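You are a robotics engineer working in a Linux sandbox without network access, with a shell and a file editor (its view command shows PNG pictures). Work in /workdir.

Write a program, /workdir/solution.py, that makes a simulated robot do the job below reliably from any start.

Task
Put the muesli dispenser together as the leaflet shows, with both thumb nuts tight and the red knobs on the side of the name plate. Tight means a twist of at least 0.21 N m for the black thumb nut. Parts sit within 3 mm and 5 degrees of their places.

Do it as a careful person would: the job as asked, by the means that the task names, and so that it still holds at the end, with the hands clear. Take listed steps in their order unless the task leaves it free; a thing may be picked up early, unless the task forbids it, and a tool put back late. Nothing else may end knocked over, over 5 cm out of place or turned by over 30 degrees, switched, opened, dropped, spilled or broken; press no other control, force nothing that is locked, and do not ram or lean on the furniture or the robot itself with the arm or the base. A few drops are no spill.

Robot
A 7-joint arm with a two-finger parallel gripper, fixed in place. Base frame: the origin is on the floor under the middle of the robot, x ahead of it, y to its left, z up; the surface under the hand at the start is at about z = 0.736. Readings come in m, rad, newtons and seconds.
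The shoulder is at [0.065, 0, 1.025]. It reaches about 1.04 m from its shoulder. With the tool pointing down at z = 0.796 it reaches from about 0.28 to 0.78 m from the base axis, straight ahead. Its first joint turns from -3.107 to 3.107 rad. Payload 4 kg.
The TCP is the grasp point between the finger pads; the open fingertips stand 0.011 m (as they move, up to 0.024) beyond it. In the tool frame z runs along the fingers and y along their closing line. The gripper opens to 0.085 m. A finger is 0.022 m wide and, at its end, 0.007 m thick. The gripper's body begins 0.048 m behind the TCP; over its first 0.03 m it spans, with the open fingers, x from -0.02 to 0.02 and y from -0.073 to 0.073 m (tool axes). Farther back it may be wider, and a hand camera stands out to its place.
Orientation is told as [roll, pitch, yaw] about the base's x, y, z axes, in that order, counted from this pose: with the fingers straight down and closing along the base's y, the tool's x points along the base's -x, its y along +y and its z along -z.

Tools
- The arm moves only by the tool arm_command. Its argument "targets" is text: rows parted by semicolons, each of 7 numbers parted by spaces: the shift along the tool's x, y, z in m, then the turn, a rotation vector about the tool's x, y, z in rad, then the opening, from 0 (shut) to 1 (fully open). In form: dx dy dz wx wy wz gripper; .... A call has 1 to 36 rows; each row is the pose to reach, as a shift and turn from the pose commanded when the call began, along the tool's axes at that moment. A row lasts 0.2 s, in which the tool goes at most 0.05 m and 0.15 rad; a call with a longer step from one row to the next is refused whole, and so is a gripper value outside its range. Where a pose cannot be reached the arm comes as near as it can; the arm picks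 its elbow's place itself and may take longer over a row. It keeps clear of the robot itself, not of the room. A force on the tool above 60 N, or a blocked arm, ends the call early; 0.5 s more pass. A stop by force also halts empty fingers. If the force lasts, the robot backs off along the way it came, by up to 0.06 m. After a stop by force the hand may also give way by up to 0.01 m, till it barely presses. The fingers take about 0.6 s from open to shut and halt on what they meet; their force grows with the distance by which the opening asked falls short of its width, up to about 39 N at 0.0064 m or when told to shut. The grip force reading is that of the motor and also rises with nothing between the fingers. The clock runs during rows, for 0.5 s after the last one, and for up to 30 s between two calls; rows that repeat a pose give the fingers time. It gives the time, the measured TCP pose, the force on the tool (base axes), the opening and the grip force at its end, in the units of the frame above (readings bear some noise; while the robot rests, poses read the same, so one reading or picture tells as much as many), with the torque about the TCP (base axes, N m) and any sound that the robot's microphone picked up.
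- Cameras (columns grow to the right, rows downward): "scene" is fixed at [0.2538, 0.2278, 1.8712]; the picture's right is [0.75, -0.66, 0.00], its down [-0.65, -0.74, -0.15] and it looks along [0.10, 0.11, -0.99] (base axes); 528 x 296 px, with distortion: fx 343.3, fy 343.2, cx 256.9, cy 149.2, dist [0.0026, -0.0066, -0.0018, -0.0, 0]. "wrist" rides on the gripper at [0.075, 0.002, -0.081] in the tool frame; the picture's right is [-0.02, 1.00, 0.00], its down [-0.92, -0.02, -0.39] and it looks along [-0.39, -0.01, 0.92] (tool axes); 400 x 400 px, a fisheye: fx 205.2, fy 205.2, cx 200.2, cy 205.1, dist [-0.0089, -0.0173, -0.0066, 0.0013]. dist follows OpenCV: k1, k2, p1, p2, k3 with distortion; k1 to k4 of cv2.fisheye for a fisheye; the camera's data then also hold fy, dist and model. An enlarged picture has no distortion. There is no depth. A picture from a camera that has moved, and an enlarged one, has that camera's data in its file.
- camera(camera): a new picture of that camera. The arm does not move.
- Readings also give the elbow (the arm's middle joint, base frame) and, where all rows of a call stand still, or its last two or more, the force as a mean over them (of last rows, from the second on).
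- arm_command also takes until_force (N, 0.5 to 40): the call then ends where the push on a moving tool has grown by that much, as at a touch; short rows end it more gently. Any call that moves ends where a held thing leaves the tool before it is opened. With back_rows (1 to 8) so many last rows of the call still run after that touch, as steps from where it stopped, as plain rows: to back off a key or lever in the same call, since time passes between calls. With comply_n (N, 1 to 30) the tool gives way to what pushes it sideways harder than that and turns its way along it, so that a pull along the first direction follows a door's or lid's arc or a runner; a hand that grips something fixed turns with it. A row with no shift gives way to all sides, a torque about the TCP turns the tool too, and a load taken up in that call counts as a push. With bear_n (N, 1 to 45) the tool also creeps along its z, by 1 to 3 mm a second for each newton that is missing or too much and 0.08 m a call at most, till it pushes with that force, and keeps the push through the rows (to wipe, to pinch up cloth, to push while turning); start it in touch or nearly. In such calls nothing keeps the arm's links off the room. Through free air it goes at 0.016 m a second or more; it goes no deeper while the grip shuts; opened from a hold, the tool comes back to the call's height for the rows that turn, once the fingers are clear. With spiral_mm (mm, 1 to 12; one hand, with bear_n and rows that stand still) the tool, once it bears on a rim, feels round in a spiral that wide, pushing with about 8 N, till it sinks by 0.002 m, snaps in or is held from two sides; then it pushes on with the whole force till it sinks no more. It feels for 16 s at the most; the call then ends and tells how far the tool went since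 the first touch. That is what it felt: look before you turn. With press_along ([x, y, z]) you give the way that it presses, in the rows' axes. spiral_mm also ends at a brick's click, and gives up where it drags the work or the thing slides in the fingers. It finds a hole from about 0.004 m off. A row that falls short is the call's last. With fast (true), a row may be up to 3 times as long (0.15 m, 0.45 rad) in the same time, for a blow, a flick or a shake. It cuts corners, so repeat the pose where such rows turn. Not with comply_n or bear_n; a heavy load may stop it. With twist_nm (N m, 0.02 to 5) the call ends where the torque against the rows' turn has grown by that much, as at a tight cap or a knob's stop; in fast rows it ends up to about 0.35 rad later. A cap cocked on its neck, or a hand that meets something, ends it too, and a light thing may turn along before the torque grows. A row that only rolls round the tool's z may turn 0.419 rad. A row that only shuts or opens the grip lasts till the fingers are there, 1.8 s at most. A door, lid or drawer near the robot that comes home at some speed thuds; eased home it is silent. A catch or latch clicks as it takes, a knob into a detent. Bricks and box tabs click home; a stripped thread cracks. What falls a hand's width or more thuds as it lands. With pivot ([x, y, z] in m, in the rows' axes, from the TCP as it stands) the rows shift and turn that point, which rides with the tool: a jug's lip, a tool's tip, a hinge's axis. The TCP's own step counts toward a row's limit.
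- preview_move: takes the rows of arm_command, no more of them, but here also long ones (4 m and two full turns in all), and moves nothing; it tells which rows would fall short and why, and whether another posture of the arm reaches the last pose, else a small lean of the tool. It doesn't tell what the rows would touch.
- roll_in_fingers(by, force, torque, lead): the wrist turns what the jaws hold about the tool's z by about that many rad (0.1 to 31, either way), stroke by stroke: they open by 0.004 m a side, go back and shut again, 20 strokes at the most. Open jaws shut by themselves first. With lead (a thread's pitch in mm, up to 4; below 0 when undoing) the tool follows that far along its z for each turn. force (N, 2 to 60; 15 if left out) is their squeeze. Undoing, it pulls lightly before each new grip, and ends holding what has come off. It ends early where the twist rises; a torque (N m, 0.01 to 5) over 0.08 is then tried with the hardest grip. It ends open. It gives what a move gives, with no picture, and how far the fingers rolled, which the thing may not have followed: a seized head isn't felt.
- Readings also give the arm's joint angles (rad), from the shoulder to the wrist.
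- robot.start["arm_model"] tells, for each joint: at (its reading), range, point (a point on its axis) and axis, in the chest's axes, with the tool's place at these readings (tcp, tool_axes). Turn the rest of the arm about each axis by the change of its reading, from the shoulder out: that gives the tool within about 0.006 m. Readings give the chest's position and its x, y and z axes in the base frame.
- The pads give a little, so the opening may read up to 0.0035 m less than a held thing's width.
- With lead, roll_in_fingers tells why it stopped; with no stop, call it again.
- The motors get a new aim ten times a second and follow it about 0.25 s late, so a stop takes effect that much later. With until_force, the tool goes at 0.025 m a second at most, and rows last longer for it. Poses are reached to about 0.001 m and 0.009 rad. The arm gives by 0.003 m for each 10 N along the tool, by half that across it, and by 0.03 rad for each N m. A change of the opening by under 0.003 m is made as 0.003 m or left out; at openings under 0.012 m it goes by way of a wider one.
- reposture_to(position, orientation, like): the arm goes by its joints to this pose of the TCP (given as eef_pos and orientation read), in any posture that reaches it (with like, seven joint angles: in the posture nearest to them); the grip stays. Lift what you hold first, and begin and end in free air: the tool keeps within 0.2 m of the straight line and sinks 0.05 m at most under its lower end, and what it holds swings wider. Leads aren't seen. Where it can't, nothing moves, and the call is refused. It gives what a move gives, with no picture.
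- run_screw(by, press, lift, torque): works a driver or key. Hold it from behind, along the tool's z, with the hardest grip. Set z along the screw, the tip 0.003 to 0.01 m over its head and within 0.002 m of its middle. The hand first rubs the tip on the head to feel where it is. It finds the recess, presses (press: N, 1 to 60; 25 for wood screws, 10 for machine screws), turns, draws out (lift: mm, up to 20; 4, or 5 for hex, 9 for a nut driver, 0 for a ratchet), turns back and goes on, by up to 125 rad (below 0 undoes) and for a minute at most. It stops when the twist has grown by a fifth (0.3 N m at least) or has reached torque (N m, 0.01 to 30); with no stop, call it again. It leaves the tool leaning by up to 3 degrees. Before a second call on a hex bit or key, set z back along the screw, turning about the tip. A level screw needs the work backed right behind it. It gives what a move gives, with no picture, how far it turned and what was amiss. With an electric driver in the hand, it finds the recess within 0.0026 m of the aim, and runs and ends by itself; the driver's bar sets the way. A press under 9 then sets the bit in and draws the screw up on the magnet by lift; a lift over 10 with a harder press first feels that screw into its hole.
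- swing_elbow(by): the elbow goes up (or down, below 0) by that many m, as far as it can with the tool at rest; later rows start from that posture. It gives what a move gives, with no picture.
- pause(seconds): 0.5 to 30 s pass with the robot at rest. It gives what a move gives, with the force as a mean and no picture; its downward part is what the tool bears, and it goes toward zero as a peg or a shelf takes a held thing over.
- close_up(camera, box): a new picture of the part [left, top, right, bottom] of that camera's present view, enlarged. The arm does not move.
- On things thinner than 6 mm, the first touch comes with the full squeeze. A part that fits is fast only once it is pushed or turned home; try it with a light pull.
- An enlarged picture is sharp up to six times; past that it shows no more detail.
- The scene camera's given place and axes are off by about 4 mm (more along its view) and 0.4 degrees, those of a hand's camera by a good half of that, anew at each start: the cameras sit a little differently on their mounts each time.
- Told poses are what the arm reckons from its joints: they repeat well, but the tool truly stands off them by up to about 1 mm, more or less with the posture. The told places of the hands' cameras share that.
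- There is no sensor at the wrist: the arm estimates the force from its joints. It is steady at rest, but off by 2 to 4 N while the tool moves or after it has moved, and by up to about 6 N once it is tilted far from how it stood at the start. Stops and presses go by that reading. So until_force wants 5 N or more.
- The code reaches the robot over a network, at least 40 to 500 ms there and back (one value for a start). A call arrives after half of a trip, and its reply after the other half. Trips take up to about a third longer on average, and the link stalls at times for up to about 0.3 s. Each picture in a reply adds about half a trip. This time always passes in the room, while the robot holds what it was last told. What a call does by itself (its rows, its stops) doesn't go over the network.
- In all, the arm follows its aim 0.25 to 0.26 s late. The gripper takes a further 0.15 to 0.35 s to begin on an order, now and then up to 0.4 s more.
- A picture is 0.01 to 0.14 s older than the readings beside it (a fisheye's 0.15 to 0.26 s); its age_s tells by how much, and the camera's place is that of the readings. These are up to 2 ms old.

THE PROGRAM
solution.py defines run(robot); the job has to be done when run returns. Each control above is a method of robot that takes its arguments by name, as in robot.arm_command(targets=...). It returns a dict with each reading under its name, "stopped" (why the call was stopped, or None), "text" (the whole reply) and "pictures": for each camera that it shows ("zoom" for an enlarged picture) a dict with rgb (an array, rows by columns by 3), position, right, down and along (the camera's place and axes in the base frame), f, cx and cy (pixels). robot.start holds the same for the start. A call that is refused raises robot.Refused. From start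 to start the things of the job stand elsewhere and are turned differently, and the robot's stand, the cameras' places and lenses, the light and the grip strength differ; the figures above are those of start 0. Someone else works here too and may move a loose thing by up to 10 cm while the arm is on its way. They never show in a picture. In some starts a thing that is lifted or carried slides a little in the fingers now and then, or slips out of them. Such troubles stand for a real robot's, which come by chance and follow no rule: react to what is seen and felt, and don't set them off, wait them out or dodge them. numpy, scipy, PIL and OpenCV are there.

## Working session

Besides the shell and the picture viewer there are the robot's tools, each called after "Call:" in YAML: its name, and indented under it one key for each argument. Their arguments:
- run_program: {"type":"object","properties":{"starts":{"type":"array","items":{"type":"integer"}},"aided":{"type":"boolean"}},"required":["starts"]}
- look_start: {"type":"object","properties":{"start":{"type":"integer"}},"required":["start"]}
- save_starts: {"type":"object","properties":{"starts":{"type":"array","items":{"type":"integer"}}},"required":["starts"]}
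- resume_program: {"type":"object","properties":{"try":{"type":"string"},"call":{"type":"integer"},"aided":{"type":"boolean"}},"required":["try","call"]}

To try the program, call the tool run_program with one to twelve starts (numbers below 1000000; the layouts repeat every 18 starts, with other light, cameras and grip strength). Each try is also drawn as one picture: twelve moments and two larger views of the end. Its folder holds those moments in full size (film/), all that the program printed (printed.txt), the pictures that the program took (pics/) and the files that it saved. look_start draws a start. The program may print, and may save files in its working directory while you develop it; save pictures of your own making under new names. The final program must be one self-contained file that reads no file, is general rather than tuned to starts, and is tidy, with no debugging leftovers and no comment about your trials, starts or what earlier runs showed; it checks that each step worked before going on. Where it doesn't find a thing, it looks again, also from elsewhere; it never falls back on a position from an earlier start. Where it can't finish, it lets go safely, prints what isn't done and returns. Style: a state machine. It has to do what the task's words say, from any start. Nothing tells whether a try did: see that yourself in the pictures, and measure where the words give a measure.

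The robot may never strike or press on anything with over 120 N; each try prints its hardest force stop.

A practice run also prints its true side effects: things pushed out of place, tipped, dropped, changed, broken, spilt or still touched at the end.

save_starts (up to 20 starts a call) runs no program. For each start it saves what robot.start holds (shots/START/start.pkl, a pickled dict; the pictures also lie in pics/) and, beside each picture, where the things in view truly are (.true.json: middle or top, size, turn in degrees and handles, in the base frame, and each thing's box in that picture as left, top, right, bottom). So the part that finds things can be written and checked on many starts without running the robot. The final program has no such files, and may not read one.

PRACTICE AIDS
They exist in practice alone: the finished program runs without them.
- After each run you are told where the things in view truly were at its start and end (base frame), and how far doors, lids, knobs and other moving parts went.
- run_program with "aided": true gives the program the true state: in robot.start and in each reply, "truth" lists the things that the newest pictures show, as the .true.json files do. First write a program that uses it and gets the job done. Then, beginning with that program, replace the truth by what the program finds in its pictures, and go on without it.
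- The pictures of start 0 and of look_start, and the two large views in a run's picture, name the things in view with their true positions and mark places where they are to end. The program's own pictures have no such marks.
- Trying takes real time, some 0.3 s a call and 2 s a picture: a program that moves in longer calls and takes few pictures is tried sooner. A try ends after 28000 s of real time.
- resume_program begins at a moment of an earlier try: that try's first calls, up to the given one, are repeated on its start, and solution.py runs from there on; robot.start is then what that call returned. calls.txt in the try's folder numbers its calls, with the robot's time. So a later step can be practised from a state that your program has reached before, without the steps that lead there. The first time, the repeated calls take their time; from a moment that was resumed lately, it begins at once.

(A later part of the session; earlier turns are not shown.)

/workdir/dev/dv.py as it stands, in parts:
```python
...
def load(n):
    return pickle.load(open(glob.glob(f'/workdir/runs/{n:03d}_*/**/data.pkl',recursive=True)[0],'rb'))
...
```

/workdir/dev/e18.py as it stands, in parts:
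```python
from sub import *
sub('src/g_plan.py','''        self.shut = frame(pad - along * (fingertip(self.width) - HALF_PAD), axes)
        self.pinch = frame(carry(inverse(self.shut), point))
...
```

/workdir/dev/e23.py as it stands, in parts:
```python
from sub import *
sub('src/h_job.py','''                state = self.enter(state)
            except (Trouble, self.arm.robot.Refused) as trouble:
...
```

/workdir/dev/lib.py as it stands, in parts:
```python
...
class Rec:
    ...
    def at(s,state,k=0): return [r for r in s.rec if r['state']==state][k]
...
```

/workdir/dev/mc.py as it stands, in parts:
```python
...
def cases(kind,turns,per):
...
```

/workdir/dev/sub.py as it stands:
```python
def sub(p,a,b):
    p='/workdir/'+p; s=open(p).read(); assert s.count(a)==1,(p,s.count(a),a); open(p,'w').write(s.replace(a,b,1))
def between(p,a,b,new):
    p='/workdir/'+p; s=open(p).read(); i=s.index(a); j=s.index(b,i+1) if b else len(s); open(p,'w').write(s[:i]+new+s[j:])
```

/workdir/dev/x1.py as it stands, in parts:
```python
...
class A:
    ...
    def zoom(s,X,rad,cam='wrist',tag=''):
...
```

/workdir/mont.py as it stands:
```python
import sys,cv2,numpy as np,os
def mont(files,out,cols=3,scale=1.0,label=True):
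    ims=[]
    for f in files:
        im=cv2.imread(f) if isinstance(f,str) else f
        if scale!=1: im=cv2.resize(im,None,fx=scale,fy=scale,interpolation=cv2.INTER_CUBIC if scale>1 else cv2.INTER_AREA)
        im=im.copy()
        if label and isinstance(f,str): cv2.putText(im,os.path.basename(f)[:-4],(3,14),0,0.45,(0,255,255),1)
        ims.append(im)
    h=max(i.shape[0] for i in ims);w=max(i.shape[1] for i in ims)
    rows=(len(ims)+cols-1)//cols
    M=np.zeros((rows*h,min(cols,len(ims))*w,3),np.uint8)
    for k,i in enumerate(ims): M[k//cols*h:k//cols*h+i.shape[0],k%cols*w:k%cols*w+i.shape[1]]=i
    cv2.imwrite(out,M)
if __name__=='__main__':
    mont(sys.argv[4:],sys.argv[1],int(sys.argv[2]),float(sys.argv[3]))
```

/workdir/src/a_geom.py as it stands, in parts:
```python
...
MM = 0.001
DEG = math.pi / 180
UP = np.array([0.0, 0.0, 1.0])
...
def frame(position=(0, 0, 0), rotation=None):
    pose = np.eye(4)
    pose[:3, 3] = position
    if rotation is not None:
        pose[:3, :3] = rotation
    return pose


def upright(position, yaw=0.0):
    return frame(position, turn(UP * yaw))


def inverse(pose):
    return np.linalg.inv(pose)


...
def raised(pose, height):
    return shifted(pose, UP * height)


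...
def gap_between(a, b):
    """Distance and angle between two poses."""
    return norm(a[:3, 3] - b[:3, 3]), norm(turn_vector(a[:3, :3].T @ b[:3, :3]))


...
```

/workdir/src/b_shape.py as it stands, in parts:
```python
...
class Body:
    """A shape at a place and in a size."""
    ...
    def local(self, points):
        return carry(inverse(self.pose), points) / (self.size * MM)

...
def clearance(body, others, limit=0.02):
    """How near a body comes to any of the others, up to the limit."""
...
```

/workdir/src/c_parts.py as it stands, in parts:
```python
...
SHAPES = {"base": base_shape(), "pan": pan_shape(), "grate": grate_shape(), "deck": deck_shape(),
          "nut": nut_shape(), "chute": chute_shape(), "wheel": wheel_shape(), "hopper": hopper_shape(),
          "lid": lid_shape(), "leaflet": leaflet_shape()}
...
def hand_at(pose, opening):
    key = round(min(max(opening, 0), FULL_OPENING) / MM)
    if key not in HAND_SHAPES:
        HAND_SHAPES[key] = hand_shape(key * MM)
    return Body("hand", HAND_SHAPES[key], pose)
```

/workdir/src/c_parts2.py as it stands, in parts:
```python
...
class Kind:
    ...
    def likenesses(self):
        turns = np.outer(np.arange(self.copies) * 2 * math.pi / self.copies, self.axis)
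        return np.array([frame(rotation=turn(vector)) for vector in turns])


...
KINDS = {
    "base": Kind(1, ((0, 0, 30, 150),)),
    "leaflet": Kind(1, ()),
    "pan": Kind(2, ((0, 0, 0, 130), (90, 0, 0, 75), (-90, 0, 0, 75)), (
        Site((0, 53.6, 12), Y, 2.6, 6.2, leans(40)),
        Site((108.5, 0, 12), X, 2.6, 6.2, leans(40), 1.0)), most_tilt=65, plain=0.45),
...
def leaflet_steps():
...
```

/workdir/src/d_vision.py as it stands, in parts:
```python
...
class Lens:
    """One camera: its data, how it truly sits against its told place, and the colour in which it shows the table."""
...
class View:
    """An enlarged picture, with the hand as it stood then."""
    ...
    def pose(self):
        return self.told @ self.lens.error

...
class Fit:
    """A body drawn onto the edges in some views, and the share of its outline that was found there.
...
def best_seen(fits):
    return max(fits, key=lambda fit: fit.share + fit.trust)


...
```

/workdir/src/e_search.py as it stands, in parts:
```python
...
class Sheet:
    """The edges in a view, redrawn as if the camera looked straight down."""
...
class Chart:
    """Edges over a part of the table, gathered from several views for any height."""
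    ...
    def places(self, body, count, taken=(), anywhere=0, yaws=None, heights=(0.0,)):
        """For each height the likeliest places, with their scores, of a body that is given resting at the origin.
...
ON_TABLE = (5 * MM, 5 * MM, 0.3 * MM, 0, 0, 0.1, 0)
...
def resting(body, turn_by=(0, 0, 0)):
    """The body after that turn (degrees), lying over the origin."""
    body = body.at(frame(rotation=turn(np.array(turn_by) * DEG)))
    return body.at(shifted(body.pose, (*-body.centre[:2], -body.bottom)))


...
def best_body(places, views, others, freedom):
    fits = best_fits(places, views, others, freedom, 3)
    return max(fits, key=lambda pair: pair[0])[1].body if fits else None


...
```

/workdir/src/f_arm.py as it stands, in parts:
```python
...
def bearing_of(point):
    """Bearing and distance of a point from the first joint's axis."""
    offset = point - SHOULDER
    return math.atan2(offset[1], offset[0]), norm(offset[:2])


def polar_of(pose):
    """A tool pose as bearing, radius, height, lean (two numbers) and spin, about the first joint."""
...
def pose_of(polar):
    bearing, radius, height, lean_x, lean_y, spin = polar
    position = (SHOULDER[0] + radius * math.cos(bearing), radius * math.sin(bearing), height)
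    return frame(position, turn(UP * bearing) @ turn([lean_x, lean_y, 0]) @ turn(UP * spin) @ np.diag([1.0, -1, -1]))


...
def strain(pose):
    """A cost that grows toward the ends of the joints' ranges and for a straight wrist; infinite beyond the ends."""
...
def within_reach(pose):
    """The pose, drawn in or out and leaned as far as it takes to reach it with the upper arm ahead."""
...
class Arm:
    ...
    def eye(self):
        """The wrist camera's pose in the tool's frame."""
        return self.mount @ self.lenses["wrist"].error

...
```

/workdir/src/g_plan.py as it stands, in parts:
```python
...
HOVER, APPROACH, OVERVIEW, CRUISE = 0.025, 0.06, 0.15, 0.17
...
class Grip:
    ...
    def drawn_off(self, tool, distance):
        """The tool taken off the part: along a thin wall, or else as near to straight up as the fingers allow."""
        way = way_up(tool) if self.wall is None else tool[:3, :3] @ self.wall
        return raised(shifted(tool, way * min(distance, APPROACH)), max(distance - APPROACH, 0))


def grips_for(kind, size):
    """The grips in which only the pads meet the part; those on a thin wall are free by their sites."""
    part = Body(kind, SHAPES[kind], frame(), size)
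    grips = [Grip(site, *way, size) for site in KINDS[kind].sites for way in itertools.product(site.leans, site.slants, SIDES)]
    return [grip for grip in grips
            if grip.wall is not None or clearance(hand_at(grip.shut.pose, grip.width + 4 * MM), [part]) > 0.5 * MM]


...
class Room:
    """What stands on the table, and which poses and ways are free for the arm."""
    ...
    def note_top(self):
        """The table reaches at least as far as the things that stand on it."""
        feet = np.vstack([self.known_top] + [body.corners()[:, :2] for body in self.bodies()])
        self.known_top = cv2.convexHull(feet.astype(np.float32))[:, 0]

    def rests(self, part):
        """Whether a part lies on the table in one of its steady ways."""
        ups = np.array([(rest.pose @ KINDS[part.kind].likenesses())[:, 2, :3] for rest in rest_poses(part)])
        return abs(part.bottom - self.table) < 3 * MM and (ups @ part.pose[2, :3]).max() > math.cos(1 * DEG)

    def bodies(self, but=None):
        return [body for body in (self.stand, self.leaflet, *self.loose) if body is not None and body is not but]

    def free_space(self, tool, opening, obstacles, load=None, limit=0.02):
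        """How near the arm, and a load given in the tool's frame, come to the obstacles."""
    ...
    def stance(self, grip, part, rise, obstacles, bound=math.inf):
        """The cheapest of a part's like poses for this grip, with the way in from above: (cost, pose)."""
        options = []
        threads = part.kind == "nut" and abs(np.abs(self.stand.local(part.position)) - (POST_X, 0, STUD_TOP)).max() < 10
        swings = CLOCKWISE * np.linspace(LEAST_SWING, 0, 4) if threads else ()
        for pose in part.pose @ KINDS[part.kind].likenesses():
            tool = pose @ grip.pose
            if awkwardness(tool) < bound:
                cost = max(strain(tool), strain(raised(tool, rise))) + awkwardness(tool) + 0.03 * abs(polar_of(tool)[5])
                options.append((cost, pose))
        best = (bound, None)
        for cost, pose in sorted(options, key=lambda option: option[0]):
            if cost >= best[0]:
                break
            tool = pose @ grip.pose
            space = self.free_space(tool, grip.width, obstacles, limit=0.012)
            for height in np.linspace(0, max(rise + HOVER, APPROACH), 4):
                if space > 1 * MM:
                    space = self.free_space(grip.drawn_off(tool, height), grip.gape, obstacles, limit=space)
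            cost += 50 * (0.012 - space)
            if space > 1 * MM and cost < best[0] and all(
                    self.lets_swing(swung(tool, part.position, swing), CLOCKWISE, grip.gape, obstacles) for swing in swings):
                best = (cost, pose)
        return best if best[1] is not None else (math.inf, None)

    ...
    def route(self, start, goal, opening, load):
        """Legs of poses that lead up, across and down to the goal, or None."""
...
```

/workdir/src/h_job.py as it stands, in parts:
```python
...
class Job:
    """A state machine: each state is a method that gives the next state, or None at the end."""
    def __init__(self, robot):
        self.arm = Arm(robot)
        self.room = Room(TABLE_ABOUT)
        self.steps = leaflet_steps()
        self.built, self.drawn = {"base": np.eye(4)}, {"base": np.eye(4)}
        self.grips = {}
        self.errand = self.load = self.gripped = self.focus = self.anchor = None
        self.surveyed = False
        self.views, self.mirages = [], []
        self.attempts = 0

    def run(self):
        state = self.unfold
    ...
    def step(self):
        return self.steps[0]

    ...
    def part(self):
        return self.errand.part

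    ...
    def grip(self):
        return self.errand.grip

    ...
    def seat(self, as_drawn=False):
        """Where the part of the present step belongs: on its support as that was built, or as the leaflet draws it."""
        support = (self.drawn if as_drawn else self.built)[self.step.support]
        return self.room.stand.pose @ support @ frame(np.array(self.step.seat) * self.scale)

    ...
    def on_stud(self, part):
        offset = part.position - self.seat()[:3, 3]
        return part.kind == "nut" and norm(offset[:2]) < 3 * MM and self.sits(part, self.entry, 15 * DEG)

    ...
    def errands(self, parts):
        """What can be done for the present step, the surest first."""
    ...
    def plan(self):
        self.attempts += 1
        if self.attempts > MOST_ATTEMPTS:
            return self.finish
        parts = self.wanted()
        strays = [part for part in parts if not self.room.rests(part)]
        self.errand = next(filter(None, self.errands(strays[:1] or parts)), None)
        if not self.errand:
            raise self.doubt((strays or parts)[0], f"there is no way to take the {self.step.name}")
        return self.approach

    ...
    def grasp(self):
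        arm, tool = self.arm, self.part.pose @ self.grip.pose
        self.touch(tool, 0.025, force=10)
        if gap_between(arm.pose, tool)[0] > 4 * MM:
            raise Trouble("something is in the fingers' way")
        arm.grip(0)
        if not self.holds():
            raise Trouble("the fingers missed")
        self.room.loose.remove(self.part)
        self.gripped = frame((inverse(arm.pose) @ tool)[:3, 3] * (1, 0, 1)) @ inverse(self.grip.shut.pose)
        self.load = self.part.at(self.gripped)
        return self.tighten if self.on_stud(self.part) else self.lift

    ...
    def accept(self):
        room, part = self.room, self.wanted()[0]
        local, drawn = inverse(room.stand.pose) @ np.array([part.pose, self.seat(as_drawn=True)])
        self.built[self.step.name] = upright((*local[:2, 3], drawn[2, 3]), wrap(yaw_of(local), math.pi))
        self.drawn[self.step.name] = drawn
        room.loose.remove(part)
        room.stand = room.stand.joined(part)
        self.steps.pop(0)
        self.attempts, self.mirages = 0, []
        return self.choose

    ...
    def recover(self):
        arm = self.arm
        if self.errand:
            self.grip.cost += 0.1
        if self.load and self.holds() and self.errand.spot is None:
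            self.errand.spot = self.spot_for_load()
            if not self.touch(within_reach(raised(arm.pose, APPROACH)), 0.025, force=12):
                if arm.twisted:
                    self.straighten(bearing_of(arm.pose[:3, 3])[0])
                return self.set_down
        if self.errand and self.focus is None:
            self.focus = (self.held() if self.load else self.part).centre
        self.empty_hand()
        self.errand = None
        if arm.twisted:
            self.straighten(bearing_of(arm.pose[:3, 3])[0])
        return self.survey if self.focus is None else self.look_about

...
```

View /workdir/tmp/m.png

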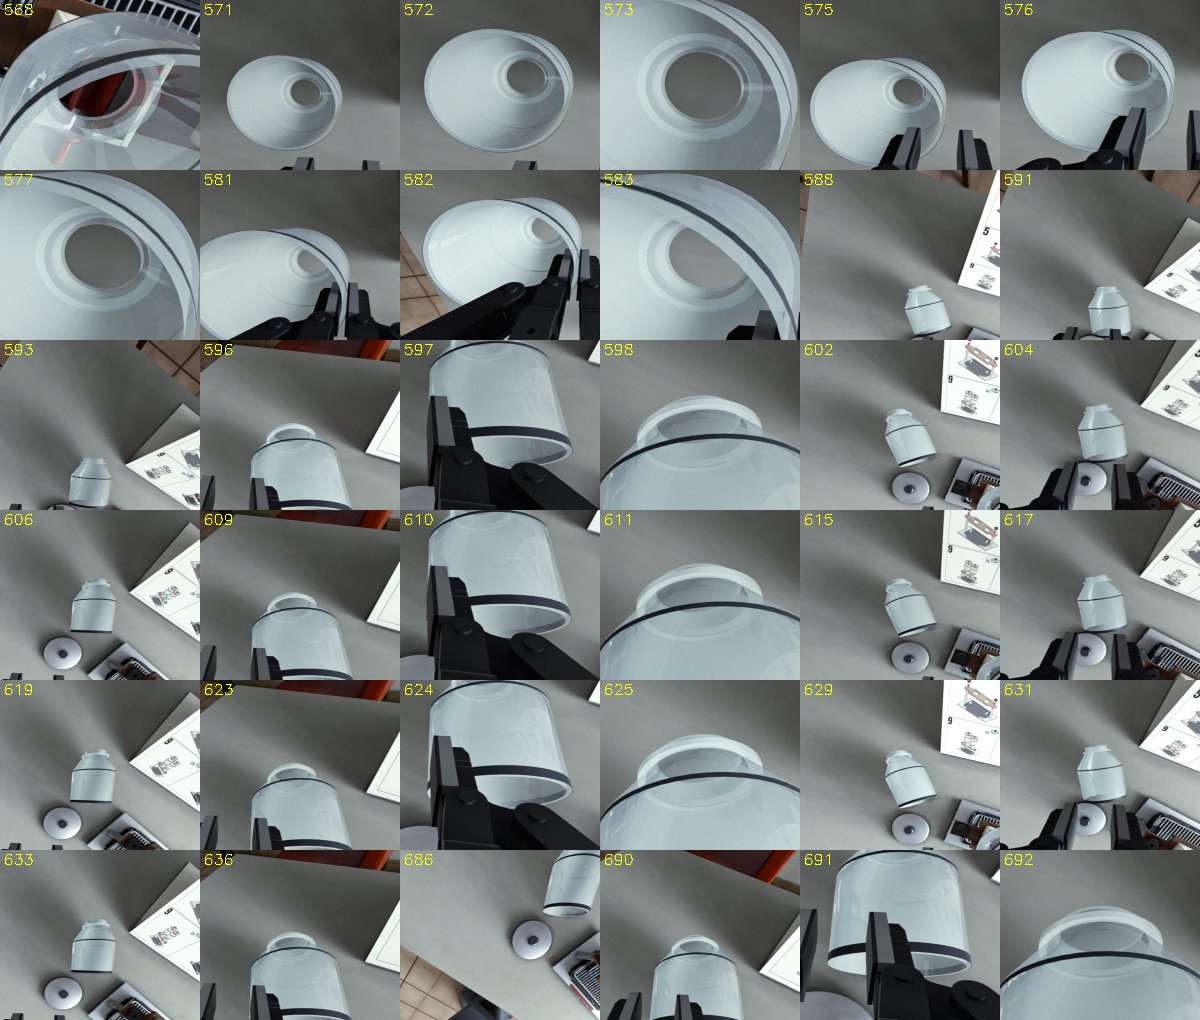

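```bash
cd /workdir/dev && cat rp.py | head -40; cat > r203.py <<'E'
from lib import *
import json
lens=Lens('wrist',{})
def view(n):
    f='/workdir/runs/023_start203/pics/%03d_zoom'%n
    return View(dict(json.load(open(f+'.json')),rgb=cv2.imread(f+'.png')[:,:,::-1]),lens,hand_at(frame(9*UP),0))
size=0.947; table=0.7385
j=Job.__new__(Job); j.room=room=Room(table); j.steps=leaflet_steps(); j.built={'base':np.eye(4)}; j.drawn=dict(j.built)
room.stand=Body('base',SHAPES['base'],upright((0.512,0.026,table),-86*DEG),size)
while j.step.name!='right hopper':
    room.loose=[Body(j.step.kind,SHAPES[j.step.kind],j.seat(),size)]; j.accept()
V=[view(n) for n in (602,604,606,690)]
h=Body('hopper',SHAPES['hopper'],frame(),size); r=resting(h,(90,0,0))
fit=best_seen(Fit(h.at(upright((0.561,0.318,table),y)@r.pose),V,[],frame((0.561,0.318,0.786)),ON_TABLE,10*MM) for y in np.arange(-75,-20,6)*DEG)
print(fit.share,fit.body.pose[:3,2])
V=[view(int(f[-12:-9])) for f in sorted(glob.glob('/workdir/runs/023_start203/pics/*zoom.png'))[:16]]
lens.ground=np.median([np.median(v.image[::8,::8],(0,1)) for v in V],0)
ch=Chart([Sheet(v,table) for v in V],table,np.array([0.6,0,0]),0.6)
pl=[p for s in np.arange(0.83,1.04,0.025) for p in ch.places(Body('leaflet',SHAPES['leaflet'],frame(),s),1,yaws=-math.pi/2+np.arange(-45,45,1.2)*DEG)]
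room.leaflet=best_body(pl,V,[room.stand],(*ON_TABLE[:6],0.02)); print(room.leaflet.position)
room.loose=[fit.body]+[Body('lid',SHAPES['lid'],upright((x,y,table)),size) for x,y in((0.43,0.265),(0.586,-0.227))]
room.known_top=np.array([(0.22,0.43),(0.35,-0.5),(0.72,-0.4),(0.73,0.46)]); room.note_top()
j.grips={'hopper':grips_for('hopper',size)}
import copyreg
pickle.dump((fit.body.pose,room.leaflet.pose,room.leaflet.size),open('../tmp/s203.pkl','wb'))
e=next(filter(None,j.errands([fit.body]))); tool=e.part.pose@e.grip.pose
print('spot',e.spot is not None,polar_of(tool))
for hgt in (0,0.02,0.04,0.06,0.07,0.09,0.11,0.13,0.15):
    t=within_reach(e.grip.drawn_off(tool,hgt)); print(hgt,t[:3,3],hand_at(t,e.grip.gape).bottom-table,[(b.kind,round(room.free_space(t,e.grip.gape,[b])*1e3,1)) for b in room.bodies()])
E
python3 r203.py
```

```text
from lib import *
def job_at(name,step,k=0,state='plan'):
    R=Rec(name); steps=leaflet_steps(); left=len(steps)-[s.name for s in steps].index(step)
    r=[x for x in R.rec if x['state']==state and x['left']==left][k]
    j=Job.__new__(Job); j.room=room=Room(r['table']); room.stand=B(r['stand']); room.leaflet=B(r['leaflet']); room.loose=[B(b) for b in r['loose']]; room.known_top=r['top']
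    j.built=r['built']; j.drawn=r.get('drawn',r['built']); j.steps=steps[-left:]; j.mirages=[]; j.focus=r['focus']; j.attempts=0; j.anchor=room.stand.pose
    for s in steps:
        if s.name in j.built: room.stand=room.stand.joined(Body(s.kind,SHAPES[s.kind],room.stand.pose@j.built[s.name],room.stand.size))
    j.grips={k:grips_for(k,room.stand.size) for k in KINDS}; j.R=R; j.r=r
    return j
def pol(p): return (polar_of(p)/(DEG,MM,MM,DEG,DEG,DEG)).round()
def why(j,part,rise,grips,ob):
    from collections import Counter
    c=Counter()
    for g in grips:
        for pose in part.pose@KINDS[part.kind].likenesses():
            t=pose@g.pose
            if awkwardness(t)==math.inf: continue
            if joints_for(t) is None or joints_for(raised(t,rise)) is None: c['reach']+=1
            elif max(strain(t),strain(raised(t,rise)))==math.inf: c['strain']+=1
            elif j.room.free_space(t,g.gape,[],limit=0.01)<MM: c['table']+=1
            else: c[','.join(sorted({b.kind for b in ob for h in (0,0.03,0.06,0.085) if j.room.free_space(raised(t,h),g.gape,[b],limit=0.01)<MM})) or 'ok']+=1
    return dict(c)
if __name__=='__main__':
    j=job_at(sys.argv[1],sys.argv[2],int(sys.argv[3]) if len(sys.argv)>3 else 0)
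    print('seat',bearing_of(j.seat()[:3,3]))
    for p in j.wanted():
        ob=j.room.bodies(but=p); G=j.grips[p.kind]
        print(p.kind,p.centre,'r %.3f lean %.0f'%(bearing_of(p.centre)[1],lean_of(p.pose)/DEG),'rests',j.room.rests(p),why(j,p,APPROACH,G,ob))
    print('goal',why(j,p.at(j.seat()),j.entry,G,ob),[(round(g.cost,1),pol(j.room.stance(g,p.at(j.seat()),j.entry,ob)[1]@g.pose)[3:]) for g in j.room.workable(p.at(j.seat()),j.entry,ranked(G,p.kind,j.seat()),ob,30)])
    t0=time.time(); e=next(filter(None,j.errands(j.wanted())),None); print(e and (pol(e.part.pose@e.grip.pose),e.spot is not None and (e.spot[:3,3],pol(e.spot@e.grip.pose))),time.time()-t0)
0.7624750499001997 [-0.719 -0.695  0.   ]
[0.817 0.081 0.739]
spot True [ 0.618  0.524  0.796  0.156 -1.035  0.15 ]
0 [0.487 0.304 0.796] 0.03359788975770828 [('base', 20.0), ('leaflet', np.float64(20.0)), ('hopper', np.float64(-19.1)), ('lid', np.float64(8.8)), ('lid', 20.0)]
0.02 [0.48  0.295 0.796] 0.033597889757709054 [('base', 20.0), ('leaflet', np.float64(20.0)), ('hopper', np.float64(-13.2)), ('lid', np.float64(17.3)), ('lid', 20.0)]
0.04 [0.481 0.291 0.796] 0.03359788975770972 [('base', 20.0), ('leaflet', np.float64(20.0)), ('hopper', np.float64(-10.9)), ('lid', np.float64(19.6)), ('lid', 20.0)]
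0.06 [0.481 0.288 0.796] 0.033597889757710164 [('base', 20.0), ('leaflet', np.float64(20.0)), ('hopper', np.float64(-8.7)), ('lid', 20.0), ('lid', 20.0)]
0.07 [0.484 0.289 0.806] 0.04359788975771017 [('base', 20.0), ('leaflet', np.float64(20.0)), ('hopper', np.float64(-11.6)), ('lid', 20.0), ('lid', 20.0)]
0.09 [0.489 0.293 0.826] 0.06359788975771019 [('base', 20.0), ('leaflet', np.float64(20.0)), ('hopper', np.float64(-12.0)), ('lid', 20.0), ('lid', 20.0)]
0.11 [0.491 0.294 0.846] 0.08359788975771021 [('base', 20.0), ('leaflet', np.float64(20.0)), ('hopper', np.float64(-3.6)), ('lid', 20.0), ('lid', 20.0)]
0.13 [0.491 0.294 0.866] 0.10359788975771023 [('base', 20.0), ('leaflet', np.float64(20.0)), ('hopper', np.float64(14.1)), ('lid', 20.0), ('lid', 20.0)]
0.15 [0.491 0.294 0.886] 0.12359788975771002 [('base', 20.0), ('leaflet', np.float64(20.0)), ('hopper', np.float64(20.0)), ('lid', 20.0), ('lid', 20.0)]
```

```bash
cd /workdir && cat > dev/e24.py <<'E'
from sub import *
sub('src/g_plan.py','''            tool = pose @ grip.pose
            space = self.free_space(tool, grip.width, obstacles, limit=0.012)
''','''            tool = pose @ grip.pose
            if strain(frame((*grip.drawn_off(tool, rise)[:2, 3], tool[2, 3] + rise), tool[:3, :3])) == math.inf:
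                continue
            space = self.free_space(tool, grip.width, obstacles, limit=0.012)
''')
sub('src/h_job.py','''        self.attempts = 0

    def run''','''        self.attempts = self.balked = 0

    def run''')
sub('src/h_job.py','''        self.errand = next(filter(None, self.errands(strays[:1] or parts)), None)
        if not self.errand:
''','''        # Each time the hand has twice been kept from the part, the next best errand is tried.
        errands = itertools.islice(filter(None, self.errands(strays[:1] or parts)), 1 + self.balked // 2)
        self.errand = [None, *errands][-1]
        if not self.errand:
''')
sub('src/h_job.py','''        self.load = self.part.at(self.gripped)
        return self.tighten''','''        self.load, self.balked = self.part.at(self.gripped), 0
        return self.tighten''')
sub('src/h_job.py','''            self.grip.cost += 0.1
''','''            self.grip.cost += 0.1
            self.balked += self.part in self.room.loose and not self.on_stud(self.part)
''')
sub('src/h_job.py','''        self.attempts, self.mirages = 0, []
''','''        self.attempts, self.balked, self.mirages = 0, 0, []
''')
E
cd dev && python3 e24.py && cat > mc3.py <<'E'
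from mc import *
def ways(j,e):
    room,g,part=j.room,e.grip,e.part; tool=part.pose@g.pose
    a,b=[within_reach(g.drawn_off(tool,h)) for h in (OVERVIEW,APPROACH)]
    br,r=bearing_of(part.centre); s=within_reach(pose_of([br,0.45,room.table+0.45,0,-0.26,0]))
    if room.route(s,a,0.085,None) is None: return '1'
    if room.route(a,b,g.gape,None) is None: return '2'
    if gap_between(b,g.drawn_off(tool,APPROACH))[0]>0.004: return 'd'
    room.loose.remove(part); load=part.at(inverse(g.shut.pose))
    goal=raised(e.spot,0.03) if e.spot is not None else raised(j.seat()@e.turned,j.entry+HOVER)
    ok=room.route(raised(tool,APPROACH),within_reach(goal@g.shut.pose),g.width,load); room.loose.append(part)
    if ok is None: return '3'
    if e.spot is not None:
        old=part.pose; part.pose=e.spot; t=g.drawn_off(e.spot@g.shut.pose,0.05); ok=room.route(within_reach(t),s,g.gape,None); part.pose=old
        if ok is None: return '4'
    return ''
if __name__=='__main__':
  for kind in sys.argv[2:]:
    c=Counter(); t0=time.time()
    for name,step,tb,j,part in cases(kind,KINDS[kind].rests[:2 if kind=="lid" else 3] or [(0,0,0)],int(sys.argv[1])):
        seq=''; keep=[(b,b.pose) for b in j.room.loose]
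        for _ in range(5):
            e=next(filter(None,j.errands([part])),None)
            seq+='X' if not e else ways(j,e)+('D' if e.spot is None else 'r' if e.part is not part else 'u' if min(map(lean_of,e.spot@KINDS[kind].likenesses()))<0.1 else 'o')
            if seq[-1] in 'XD': break
            e.part.pose=e.spot
        for b,p in keep: b.pose=p
        c[tb,seq+('' if seq[-1]=='D' else name[-3:])]+=1
    print(kind,' '.join('%s:%s=%d'%(''.join(str(k[0]).split()),k[1],v) for k,v in sorted(c.items())),'t%.0f'%(time.time()-t0),flush=True)
E
python3 r203.py | cut -c1-150 | sed 's/np.float64//g' | head -6; (timeout 570 python3 mc3.py 3 hopper > ../tmp/m1.txt 2>&1 & timeout 570 python3 mc3.py 2 chute wheel nut pan grate deck lid > ../tmp/m2.txt 2>&1; wait); cat ../tmp/m1.txt ../tmp/m2.txt
```

```text
0.7624750499001997 [-0.719 -0.695  0.   ]
[0.817 0.081 0.739]
spot True [ 0.617  0.519  0.802  0.105 -0.69   0.151]
0 [0.484 0.3   0.802] 0.03737983592061278 [('base', 20.0), ('leaflet', (20.0)), ('hopper', (-15.1)), ('lid', 20.0), ('lid', 20.0)]
0.02 [0.469 0.286 0.802] 0.037379835920616555 [('base', 20.0), ('leaflet', (20.0)), ('hopper', (3.3)), ('lid', 20.0), ('lid', 20.0
0.04 [0.455 0.273 0.802] 0.03737983592062044 [('base', 20.0), ('leaflet', (20.0)), ('hopper', (20.0)), ('lid', (15.3)), 
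hopper (62.4,0,0):X116=1 (62.4,0,0):X137=1 (62.4,0,0):ouD=5 (62.4,0,0):uD=14 (90,0,0):ouD=5 (90,0,0):rouD=1 (90,0,0):uD=11 (180,0,0):ouD=13 t187
chute (0,90,0):D=2 (0,90,0):ouD=7 (0,90,0):ruD=1 (0,90,0):uD=4 (90,0,0):D=1 (90,0,0):ouD=4 (90,0,0):uD=6 (180,0,0):ouD=9 t140
wheel (0,-60,0):3uD=1 (0,-60,0):ouD=5 (0,-60,0):uD=10 (0,60,0):uD=9 (0,90,0):ouD=2 (0,90,0):uD=7 t134
nut (90,0,0):X133=1 (90,0,0):ouD=10 (90,0,0):rouD=1 (90,0,0):uD=5 (180,0,0):oouD=2 (180,0,0):ouD=14 (180,0,0):rouD=1 t220
pan (0,0,0):D=34 t23
grate (0,0,0):3D=1 (0,0,0):D=33 t29
deck (0,0,0):D=34 t16
```

```bash
cd /workdir/dev && cat > mc4.py <<'E'
from mc3 import *
kind=sys.argv[2]
for name,step,tb,j,part in cases(kind,KINDS[kind].rests[:2 if kind=="lid" else 3] or [(0,0,0)],int(sys.argv[1])):
    ob=j.room.bodies(but=part)
    cl=[min(((clearance(part.at(raised(part.pose,h)),[b])*1e3,b.kind) for b in ob)) for h in np.arange(0.01,0.25,0.01)]
    if min(cl)[0]<0.5: print(name,step,tb,j.room.stand.local(part.centre).round(),[(i+1,round(c[0]),c[1]) for i,c in enumerate(cl) if c[0]<0.5])
E
(timeout 200 python3 mc4.py 2 wheel; timeout 200 python3 mc4.py 2 grate) & timeout 560 python3 mc3.py 1 lid; wait
```

```text
016_start112 right wheel (0, -60, 0) [-306.  109.   18.] [(3, 0, 'hopper'), (4, -1, 'hopper'), (5, -1, 'hopper'), (6, -1, 'hopper'), (7, -1, 'hopper'), (8, -1, 'hopper'), (9, -1, 'hopper'), (10, -1, 'hopper'), (11, -1, 'hopper')]
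016_start108 grate (0, 0, 0) [ 187. -219.   16.] [(1, -1, 'wheel'), (2, 0, 'wheel')]
016_start114 grate (0, 0, 0) [565. -24.  16.] [(2, -2, 'chute'), (3, -2, 'chute'), (4, -2, 'chute'), (5, -2, 'chute'), (6, -2, 'chute'), (7, -2, 'chute'), (8, -1, 'chute')]
lid (149,0,0):X136=1 (149,0,0):X141=1 (149,0,0):oD=8 (180,0,0):oD=7 t209
```

```bash
cd /workdir && cat dev/fd2.py; cat dev/drops.py; cd dev; python3 drops.py nut 019 022 2>&1 | cut -c1-220 | head -40
```

```text
from fd import *
import lib
for a in sys.argv[1:]:
    name,step,k=a.split(':')[:3]; j=at_find(name,step,int(k)); kind=j.step.kind
    known=[b for b in j.room.loose if b.kind==kind]
    T=[t for t in truths(j,kind) if all(norm(b.centre-t['centre'])>0.02 for b in known) and not (t['tilt']<2 and t['centre'][2]>j.room.table+0.11)]
    p=np.array(eval(a.split(':')[3]) if a.count(':')>2 else T[0]['centre']); print(a,p,T and T[0]['tilt'])
    def bf(places, views, others, freedom=ON_TABLE, most=7):
        gap, widest = (8 * MM, 8 * MM) if freedom == LOOSE else (math.inf, 5 * MM)
        n=0
        for i,(s,b) in enumerate(sorted(places,key=lambda p:-p[0])):
            if norm(b.centre-p)<0.015 and n<3:
                n+=1; ch=nearest_views(views,b,4); f=Fit(b,ch,others,frame(b.centre),freedom,widest,2*MM)
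                print('  rank',i,'score %.2f clear %.0f lean %.0f share %.2f plain %.2f err %.0f'%(s,1e3*clearance(b,others),lean_of(f.body.pose)/DEG,f.share,plainness(f.body,ch,others),1e3*norm(f.body.centre-p)),len(ch),'L' if freedom==LOOSE else '')
        return []
    lib.best_fits=bf; list(j.sightings(kind,*j.charts()))
import re,glob,sys,numpy as np
rows=[]
for f in sorted(sum([glob.glob(f'/workdir/runs/{p}/log.txt') for p in sys.argv[2:]],[])):
    Ls=open(f).read().split('\n')
    for i,l in enumerate(Ls):
        m=re.match(r'## DROP (.*) share (\S+) height (\S+) at \[(.*)\]',l)
        if not m: continue
        name=m.group(1);k=name.split()[-1];p=np.array(m.group(4).split(),float);res='?';q=None;tilt=None
        for l2 in Ls[i+1:]:
            n=re.match(r'## NEWPLACE %s \[(.*)\] yaw \S+ tilt (\S+)'%k,l2)
            if n and q is None: q=np.array(n.group(1).split(),float);tilt=n.group(2)
            if l2.startswith('## SKIP'): res='FAIL';break
            if 'ACCEPT' in l2: res='ok';break
        rows.append((k,int(m.group(3)),f.split('/')[-2],name,res,None if q is None else int(np.linalg.norm((q-p)[:2])),tilt))
for r in sorted(rows,key=lambda r:r[:2]):
    if r[0] in sys.argv[1]: print(*r)
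import collections
print(collections.Counter((r[0],r[4]) for r in rows))
Counter()
```

```bash
cd /workdir/dev; python3 drops.py nut,lid,wheel,chute '019*' '022*' 2>&1 | cut -c1-420 | sed 's/_start/_/' | paste - - | head -50; cat fd.py; grep -n "DROP\|SKIP\|TROUBLE\|NEWPLACE\|ACCEPT" ../runs/022_start187/log.txt | cut -c1-130 | head -30
```

```text
chute 55 022_189 right chute ok None None	chute 56 022_192 left chute ok 3 0
chute 58 019_145 right chute ok 61 90	chute 59 019_152 left chute ok 56 90
chute 59 019_153 right chute ok 4 0	chute 59 022_192 right chute ok 243 0
chute 59 022_195 left chute ok None None	chute 60 019_146 left chute ok 260 0
chute 60 019_148 left chute ok 8 0	chute 60 019_150 right chute ok 486 0
chute 60 022_187 left chute FAIL 84 76	chute 60 022_190 right chute ok None None
chute 60 022_194 right chute ok None None	chute 115 022_193 left chute ok None None
chute 142 022_194 left chute ok 377 0	chute 143 019_150 left chute ok 111 90
chute 161 022_197 left chute ok 7 0	chute 162 019_144 right chute ok None None
chute 169 019_147 left chute ok 111 90	chute 170 019_146 right chute ok None None
chute 171 022_181 left chute ok 2 0	chute 171 022_185 left chute ok 0 0
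chute 171 022_190 left chute ok 0 0	chute 210 022_162 left chute ok 121 90
lid 59 019_146 right lid ok None None	lid 59 019_147 left lid ok None None
lid 59 019_150 left lid ok 212 0	lid 59 022_185 right lid ok 11 0
lid 59 022_193 left lid ok 87 0	lid 59 022_195 right lid ok 209 0
lid 60 019_145 right lid ok 6 0	lid 60 022_162 left lid ok 211 1
lid 60 022_189 right lid ok 285 0	lid 60 022_194 right lid ok 284 0
lid 182 022_162 right lid ok 19 0	lid 211 022_196 left lid ok 160 0
lid 279 019_153 right lid FAIL 169 27	lid 308 022_189 left lid ok 3 0
lid 330 022_192 right lid ok 1 0	lid 331 019_146 left lid ok None None
lid 331 019_150 right lid ok 5 0	lid 331 022_187 right lid ok 1 0
lid 334 019_152 right lid ok 17 10	lid 355 019_153 left lid ok 20 0
lid 369 022_190 left lid ok 8 15	nut 60 019_145 left nut ok 46 180
nut 60 019_148 right nut ok 185 0	nut 60 022_181 right nut FAIL 10 0
nut 60 022_185 right nut ok 236 0	nut 60 022_197 left nut ok 35 0
nut 61 022_194 right nut ok 260 0	nut 161 019_153 left nut FAIL 992 69
nut 169 019_147 left nut ok 165 0	nut 170 019_147 right nut FAIL 40 180
nut 170 022_195 right nut FAIL 498 110	nut 170 022_196 right nut ok 0 0
nut 171 019_146 right nut FAIL 116 180	nut 171 019_152 right nut ok 153 0
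nut 171 022_187 left nut FAIL 13 90	nut 171 022_189 left nut ok 54 180
nut 172 019_144 left nut ok 0 0	nut 173 019_144 right nut FAIL None None
nut 173 022_193 left nut ok 86 90	nut 175 022_192 left nut ok 182 23
wheel 58 022_185 right wheel FAIL None None	wheel 59 019_150 left wheel ok 42 0
wheel 59 022_195 left wheel ok 46 0	wheel 60 019_146 right wheel ok None None
wheel 60 019_150 right wheel ok 63 60	wheel 60 022_196 left wheel ok 52 0
wheel 61 022_192 left wheel ok 56 120	wheel 170 019_144 left wheel ok None None
wheel 171 022_162 left wheel ok 34 120	wheel 171 022_189 left wheel ok 109 120
wheel 172 019_153 right wheel ok 218 176	wheel 180 019_145 right wheel ok 152 120
wheel 183 022_197 left wheel ok 195 120	wheel 192 022_162 right wheel ok 180 179
wheel 198 022_197 right wheel ok 249 120	wheel 205 022_190 left wheel ok 91 60
wheel 216 022_196 right wheel ok 19 0	wheel 217 022_189 right wheel ok 177 60
Counter({('chute', 'ok'): 23, ('hopper', 'ok'): 23, ('lid', 'ok'): 20, ('wheel', 'ok'): 17, ('nut', 'ok'): 12, ('grate', 'ok'): 10, ('pan', 'ok'): 9, ('nut', 'FAIL'): 7, ('deck', 'ok'): 7, ('hopper', 'FAIL'): 5, ('grate', 'FAIL'): 1, ('lid', 'FAIL'): 1, ('wheel', 'FAIL'): 1, ('chute', 'FAIL'): 1, ('pan', 'FAIL'): 1})	
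from rp import *
def at_find(name,step,k):
    j=job_at(name,step,k,'find_parts'); R=j.R; i=[n for n,r in enumerate(R.rec) if r is j.r][0]
    prev=[n for n in range(i) if R.rec[n]['state'] in('survey','look_about')]
    def vs(n): return [R.view(c) for c in R.pics if R.rec[n]['call']<c<=R.rec[n+1]['call']]
    j.surveyed=R.rec[prev[-1]]['state']=='survey'; j.views=vs(prev[-1])
    if j.surveyed and j.focus is not None: j.views=vs(prev[-2])[:3]+j.views
    return j
def truths(j,kind):
    c=j.r['call']; T=[]
    for n,t in j.R.d['truth'][kind][::-1]:
        if j.views[0].call-2<=n<=c and all(norm(np.array(t['centre'])-o['centre'])>0.01 for o in T): T.append(t)
    return T
def crops(j,p,rad,bodies=(),n=4):
    vs=sorted([v for v in j.views if v.shows(v.project(np.array([p]))[0])[0]],key=lambda v:norm((v.pose[:3,3]-p)[:2]))[:n]; out=[]
    for v in vs:
        u,d=v.project(np.array([p])); r=rad*v.focal/d[0]; k=150/r
        im=overlay(v,bodies,[b for b in j.room.bodies() if norm(b.centre-p)>0.02],k=min(k,4)); s=k/min(k,4); u=u[0]*min(k,4)
        out.append(cv2.warpAffine(im,np.array([[s,0,150-s*u[0]],[0,s,150-s*u[1]]]),(300,300)))
    return np.hstack(out+[np.zeros((300,300,3),'u1')]*(n-len(out)))
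if __name__=='__main__':
    rows=[]
    for a in sys.argv[1:]:
        name,step,k=a.split(':'); j=at_find(name,step,int(k)); kind=j.step.kind
        known=[b for b in j.room.loose if b.kind==kind]; t0=time.time()
        T=[t for t in truths(j,kind) if all(norm(b.centre-t['centre'])>0.02 for b in known) and not (t['tilt']<2 and t['centre'][2]>j.room.table+0.11)]
        F=j.find(kind,j.charts())
        print(a,'surv',j.surveyed,'true',[(t['centre'],t['tilt']) for t in T],'found',[(f.body.centre,round(lean_of(f.body.pose)/DEG),round(f.share,2)) for f in F],'t%.0f'%(time.time()-t0),flush=True)
        for t in T[:1]: rows.append(crops(j,np.array(t['centre']),max(Body(kind,SHAPES[kind],frame(),1).reach*1.2,0.05),[f.body for f in F]))
    if rows: cv2.imwrite('/workdir/tmp/m.png',np.vstack(rows))
55:## NEWPLACE pan [ 485. -174.  910.] yaw 102.0 tilt 1 call 59
90:  ACCEPT pan [-0.6 -0.7  0.1] askew 0.2 drift 0.9
107:## DROP grate share 0.00 height 60 at [ 276.4 -458.4  808. ]
110:!! TROUBLE bring grate test drop
138:## NEWPLACE grate [ 446. -279.  949.] yaw 59.0 tilt 9 call 129
170:  ACCEPT grate [-0.1 -0.2  0.3] askew 0.2 drift 1.1
178:## NEWPLACE deck [ 324. -293.  738.] yaw -101.0 tilt 0 call 161
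181:!! TROUBLE approach deck the deck is not where it was
209:## DROP deck share 0.61 height 171 at [ 377.2 -279.9  908.5]
212:!! TROUBLE bring deck test drop
214:## NEWPLACE deck [ 379. -281.  748.] yaw -99.0 tilt 17 call 190
263:  ACCEPT deck [ 0.1 -0.6 -0.1] askew 0.1 drift 0.6
280:## NEWPLACE nut [681. -67. 911.] yaw 148.0 tilt 1 call 243
282:## DROP left nut share 0.55 height 171 at [680.4 -67.1 910.6]
285:!! TROUBLE bring left nut test drop
287:## NEWPLACE nut [694. -70. 745.] yaw -56.0 tilt 90 call 246
300:!! TROUBLE plan left nut there is no way to take the left nut
327:!! TROUBLE plan left nut there is no way to take the left nut
351:!! TROUBLE find_parts left nut not in sight: nut
369:!! TROUBLE find_parts left nut not in sight: nut
392:!! TROUBLE find_parts left nut not in sight: nut
394:## SKIP left nut
435:## NEWPLACE nut [ 496. -111.  905.] yaw -94.0 tilt 1 call 419
455:## NEWPLACE nut [ 496. -111.  876.] yaw -173.0 tilt 0 call 433
475:  ACCEPT right nut [-0.  0.  0.] askew 0.0 drift 0.0
492:## DROP left chute share 0.00 height 60 at [388.9  44.1 833.7]
495:!! TROUBLE bring left chute test drop
497:## NEWPLACE chute [473.  41. 763.] yaw -88.0 tilt 76 call 461
520:!! TROUBLE grasp left chute the fingers missed
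534:!! TROUBLE plan left chute there is no way to take the left chute
```

```bash
cd /workdir/dev; for r in 187 193 195; do echo $r; awk '/DROP (left|right) nut/{f=1} /SKIP|ACCEPT/{f=0} f' ../runs/022_start$r/log.txt | grep "DROP\|TROUBLE\|NEWPLACE\|found\|find[0-9]\|grip " | cut -c1-150 | head -14; done; timeout 500 python3 fd.py "022_start187:left nut:0" "022_start193:left nut:0" "022_start195:right nut:0" "022_start195:right nut:1" | cut -c1-260
```

```text
187
## DROP left nut share 0.55 height 171 at [680.4 -67.1 910.6]
!! TROUBLE bring left nut test drop
## NEWPLACE nut [694. -70. 745.] yaw -56.0 tilt 90 call 246
  found nut [ 702.5 -238.   764.9] lean 94 share 0.73 cpu 2
  find55 nut 0.73/322 moved [ 5.1 -9.2 -2.4] [ 3.6 -6.2 -1.9] true [ 22.5 289.   24.9] tilt 0/93.5 yaw 14.8 LOOSE
!! TROUBLE plan left nut there is no way to take the left nut
  found nut [ 678.4 -517.9  764.7] lean 152 share 0.54 cpu 5
  find56 nut 0.54/546 moved [ 0.8 -2.  -3.7] [-5.8  0.5 -3.9] true [-1.6  9.1 24.7] tilt 0/151.7 yaw 5.7 LOOSE
!! TROUBLE plan left nut there is no way to take the left nut
!! TROUBLE find_parts left nut not in sight: nut
!! TROUBLE find_parts left nut not in sight: nut
!! TROUBLE find_parts left nut not in sight: nut
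193
## DROP left nut share 0.60 height 173 at [538.3 117.8 924.9]
!! TROUBLE bring left nut test drop
## NEWPLACE nut [479.  55. 756.] yaw 79.0 tilt 90 call 196
  found nut [ 693.6 -167.3  807.7] lean 87 share 0.73 cpu 3
  find44 nut 0.73/395 moved [-0.1 -4.3  0.2] [-3.   1.6 -0. ] true [376.6 532.7  56.7] tilt 0/87.0 yaw -5.9 LOOSE
  grip nut cost 0.20 w 26.8 polar [-15. 657. 825.  -0.  -3.  -0.] ASIDE
!! TROUBLE approach left nut the nut is not where it was
  found nut [1152.5 -150.8  757.6] lean 90 share 0.43 cpu 5
  find46 nut 0.43/225 moved [ 0.8 -0.   0.8] [ 0.  -3.3  0. ] true [835.5 549.2   6.6] tilt 0/90.0 yaw 5.7 
  grip nut cost 0.00 w 26.8 polar [-70. 743. 772.   1. -10.   8.] 
## NEWPLACE nut [ 505. -118.  928.] yaw -98.0 tilt 0 call 281
## NEWPLACE nut [ 504. -117.  898.] yaw -170.0 tilt 0 call 306
  grip nut cost 0.00 w 26.8 polar [-15. 459. 917.   0.  -0.   2.] 
195
## DROP right nut share 0.57 height 170 at [439.5 203.3 915.6]
## NEWPLACE nut [-57. 162.  60.] yaw -52.0 tilt 110 call 238
## NEWPLACE nut [-38. 172.  53.] yaw -82.0 tilt 0 call 239
!! TROUBLE bring right nut test drop
!! TROUBLE find_parts right nut not in sight: nut
!! TROUBLE find_parts right nut not in sight: nut
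!! TROUBLE find_parts right nut not in sight: nut
!! TROUBLE find_parts right nut not in sight: nut
!! TROUBLE find_parts right nut not in sight: nut
!! TROUBLE find_parts right nut not in sight: nut
!! TROUBLE find_parts right nut not in sight: nut
022_start187:left nut:0 surv False true [([0.694, -0.07, 0.745], 90)] found [(array([ 0.703, -0.238,  0.765]), 94, 0.73)] t3
022_start193:left nut:0 surv False true [([0.479, 0.055, 0.756], 90)] found [] t4
022_start195:right nut:0 surv False true [([-0.038, 0.172, 0.053], 0)] found [] t3
022_start195:right nut:1 surv True true [([-0.038, 0.172, 0.053], 0)] found [(array([0.729, 0.148, 0.771]), 96, 0.83)] t7
```

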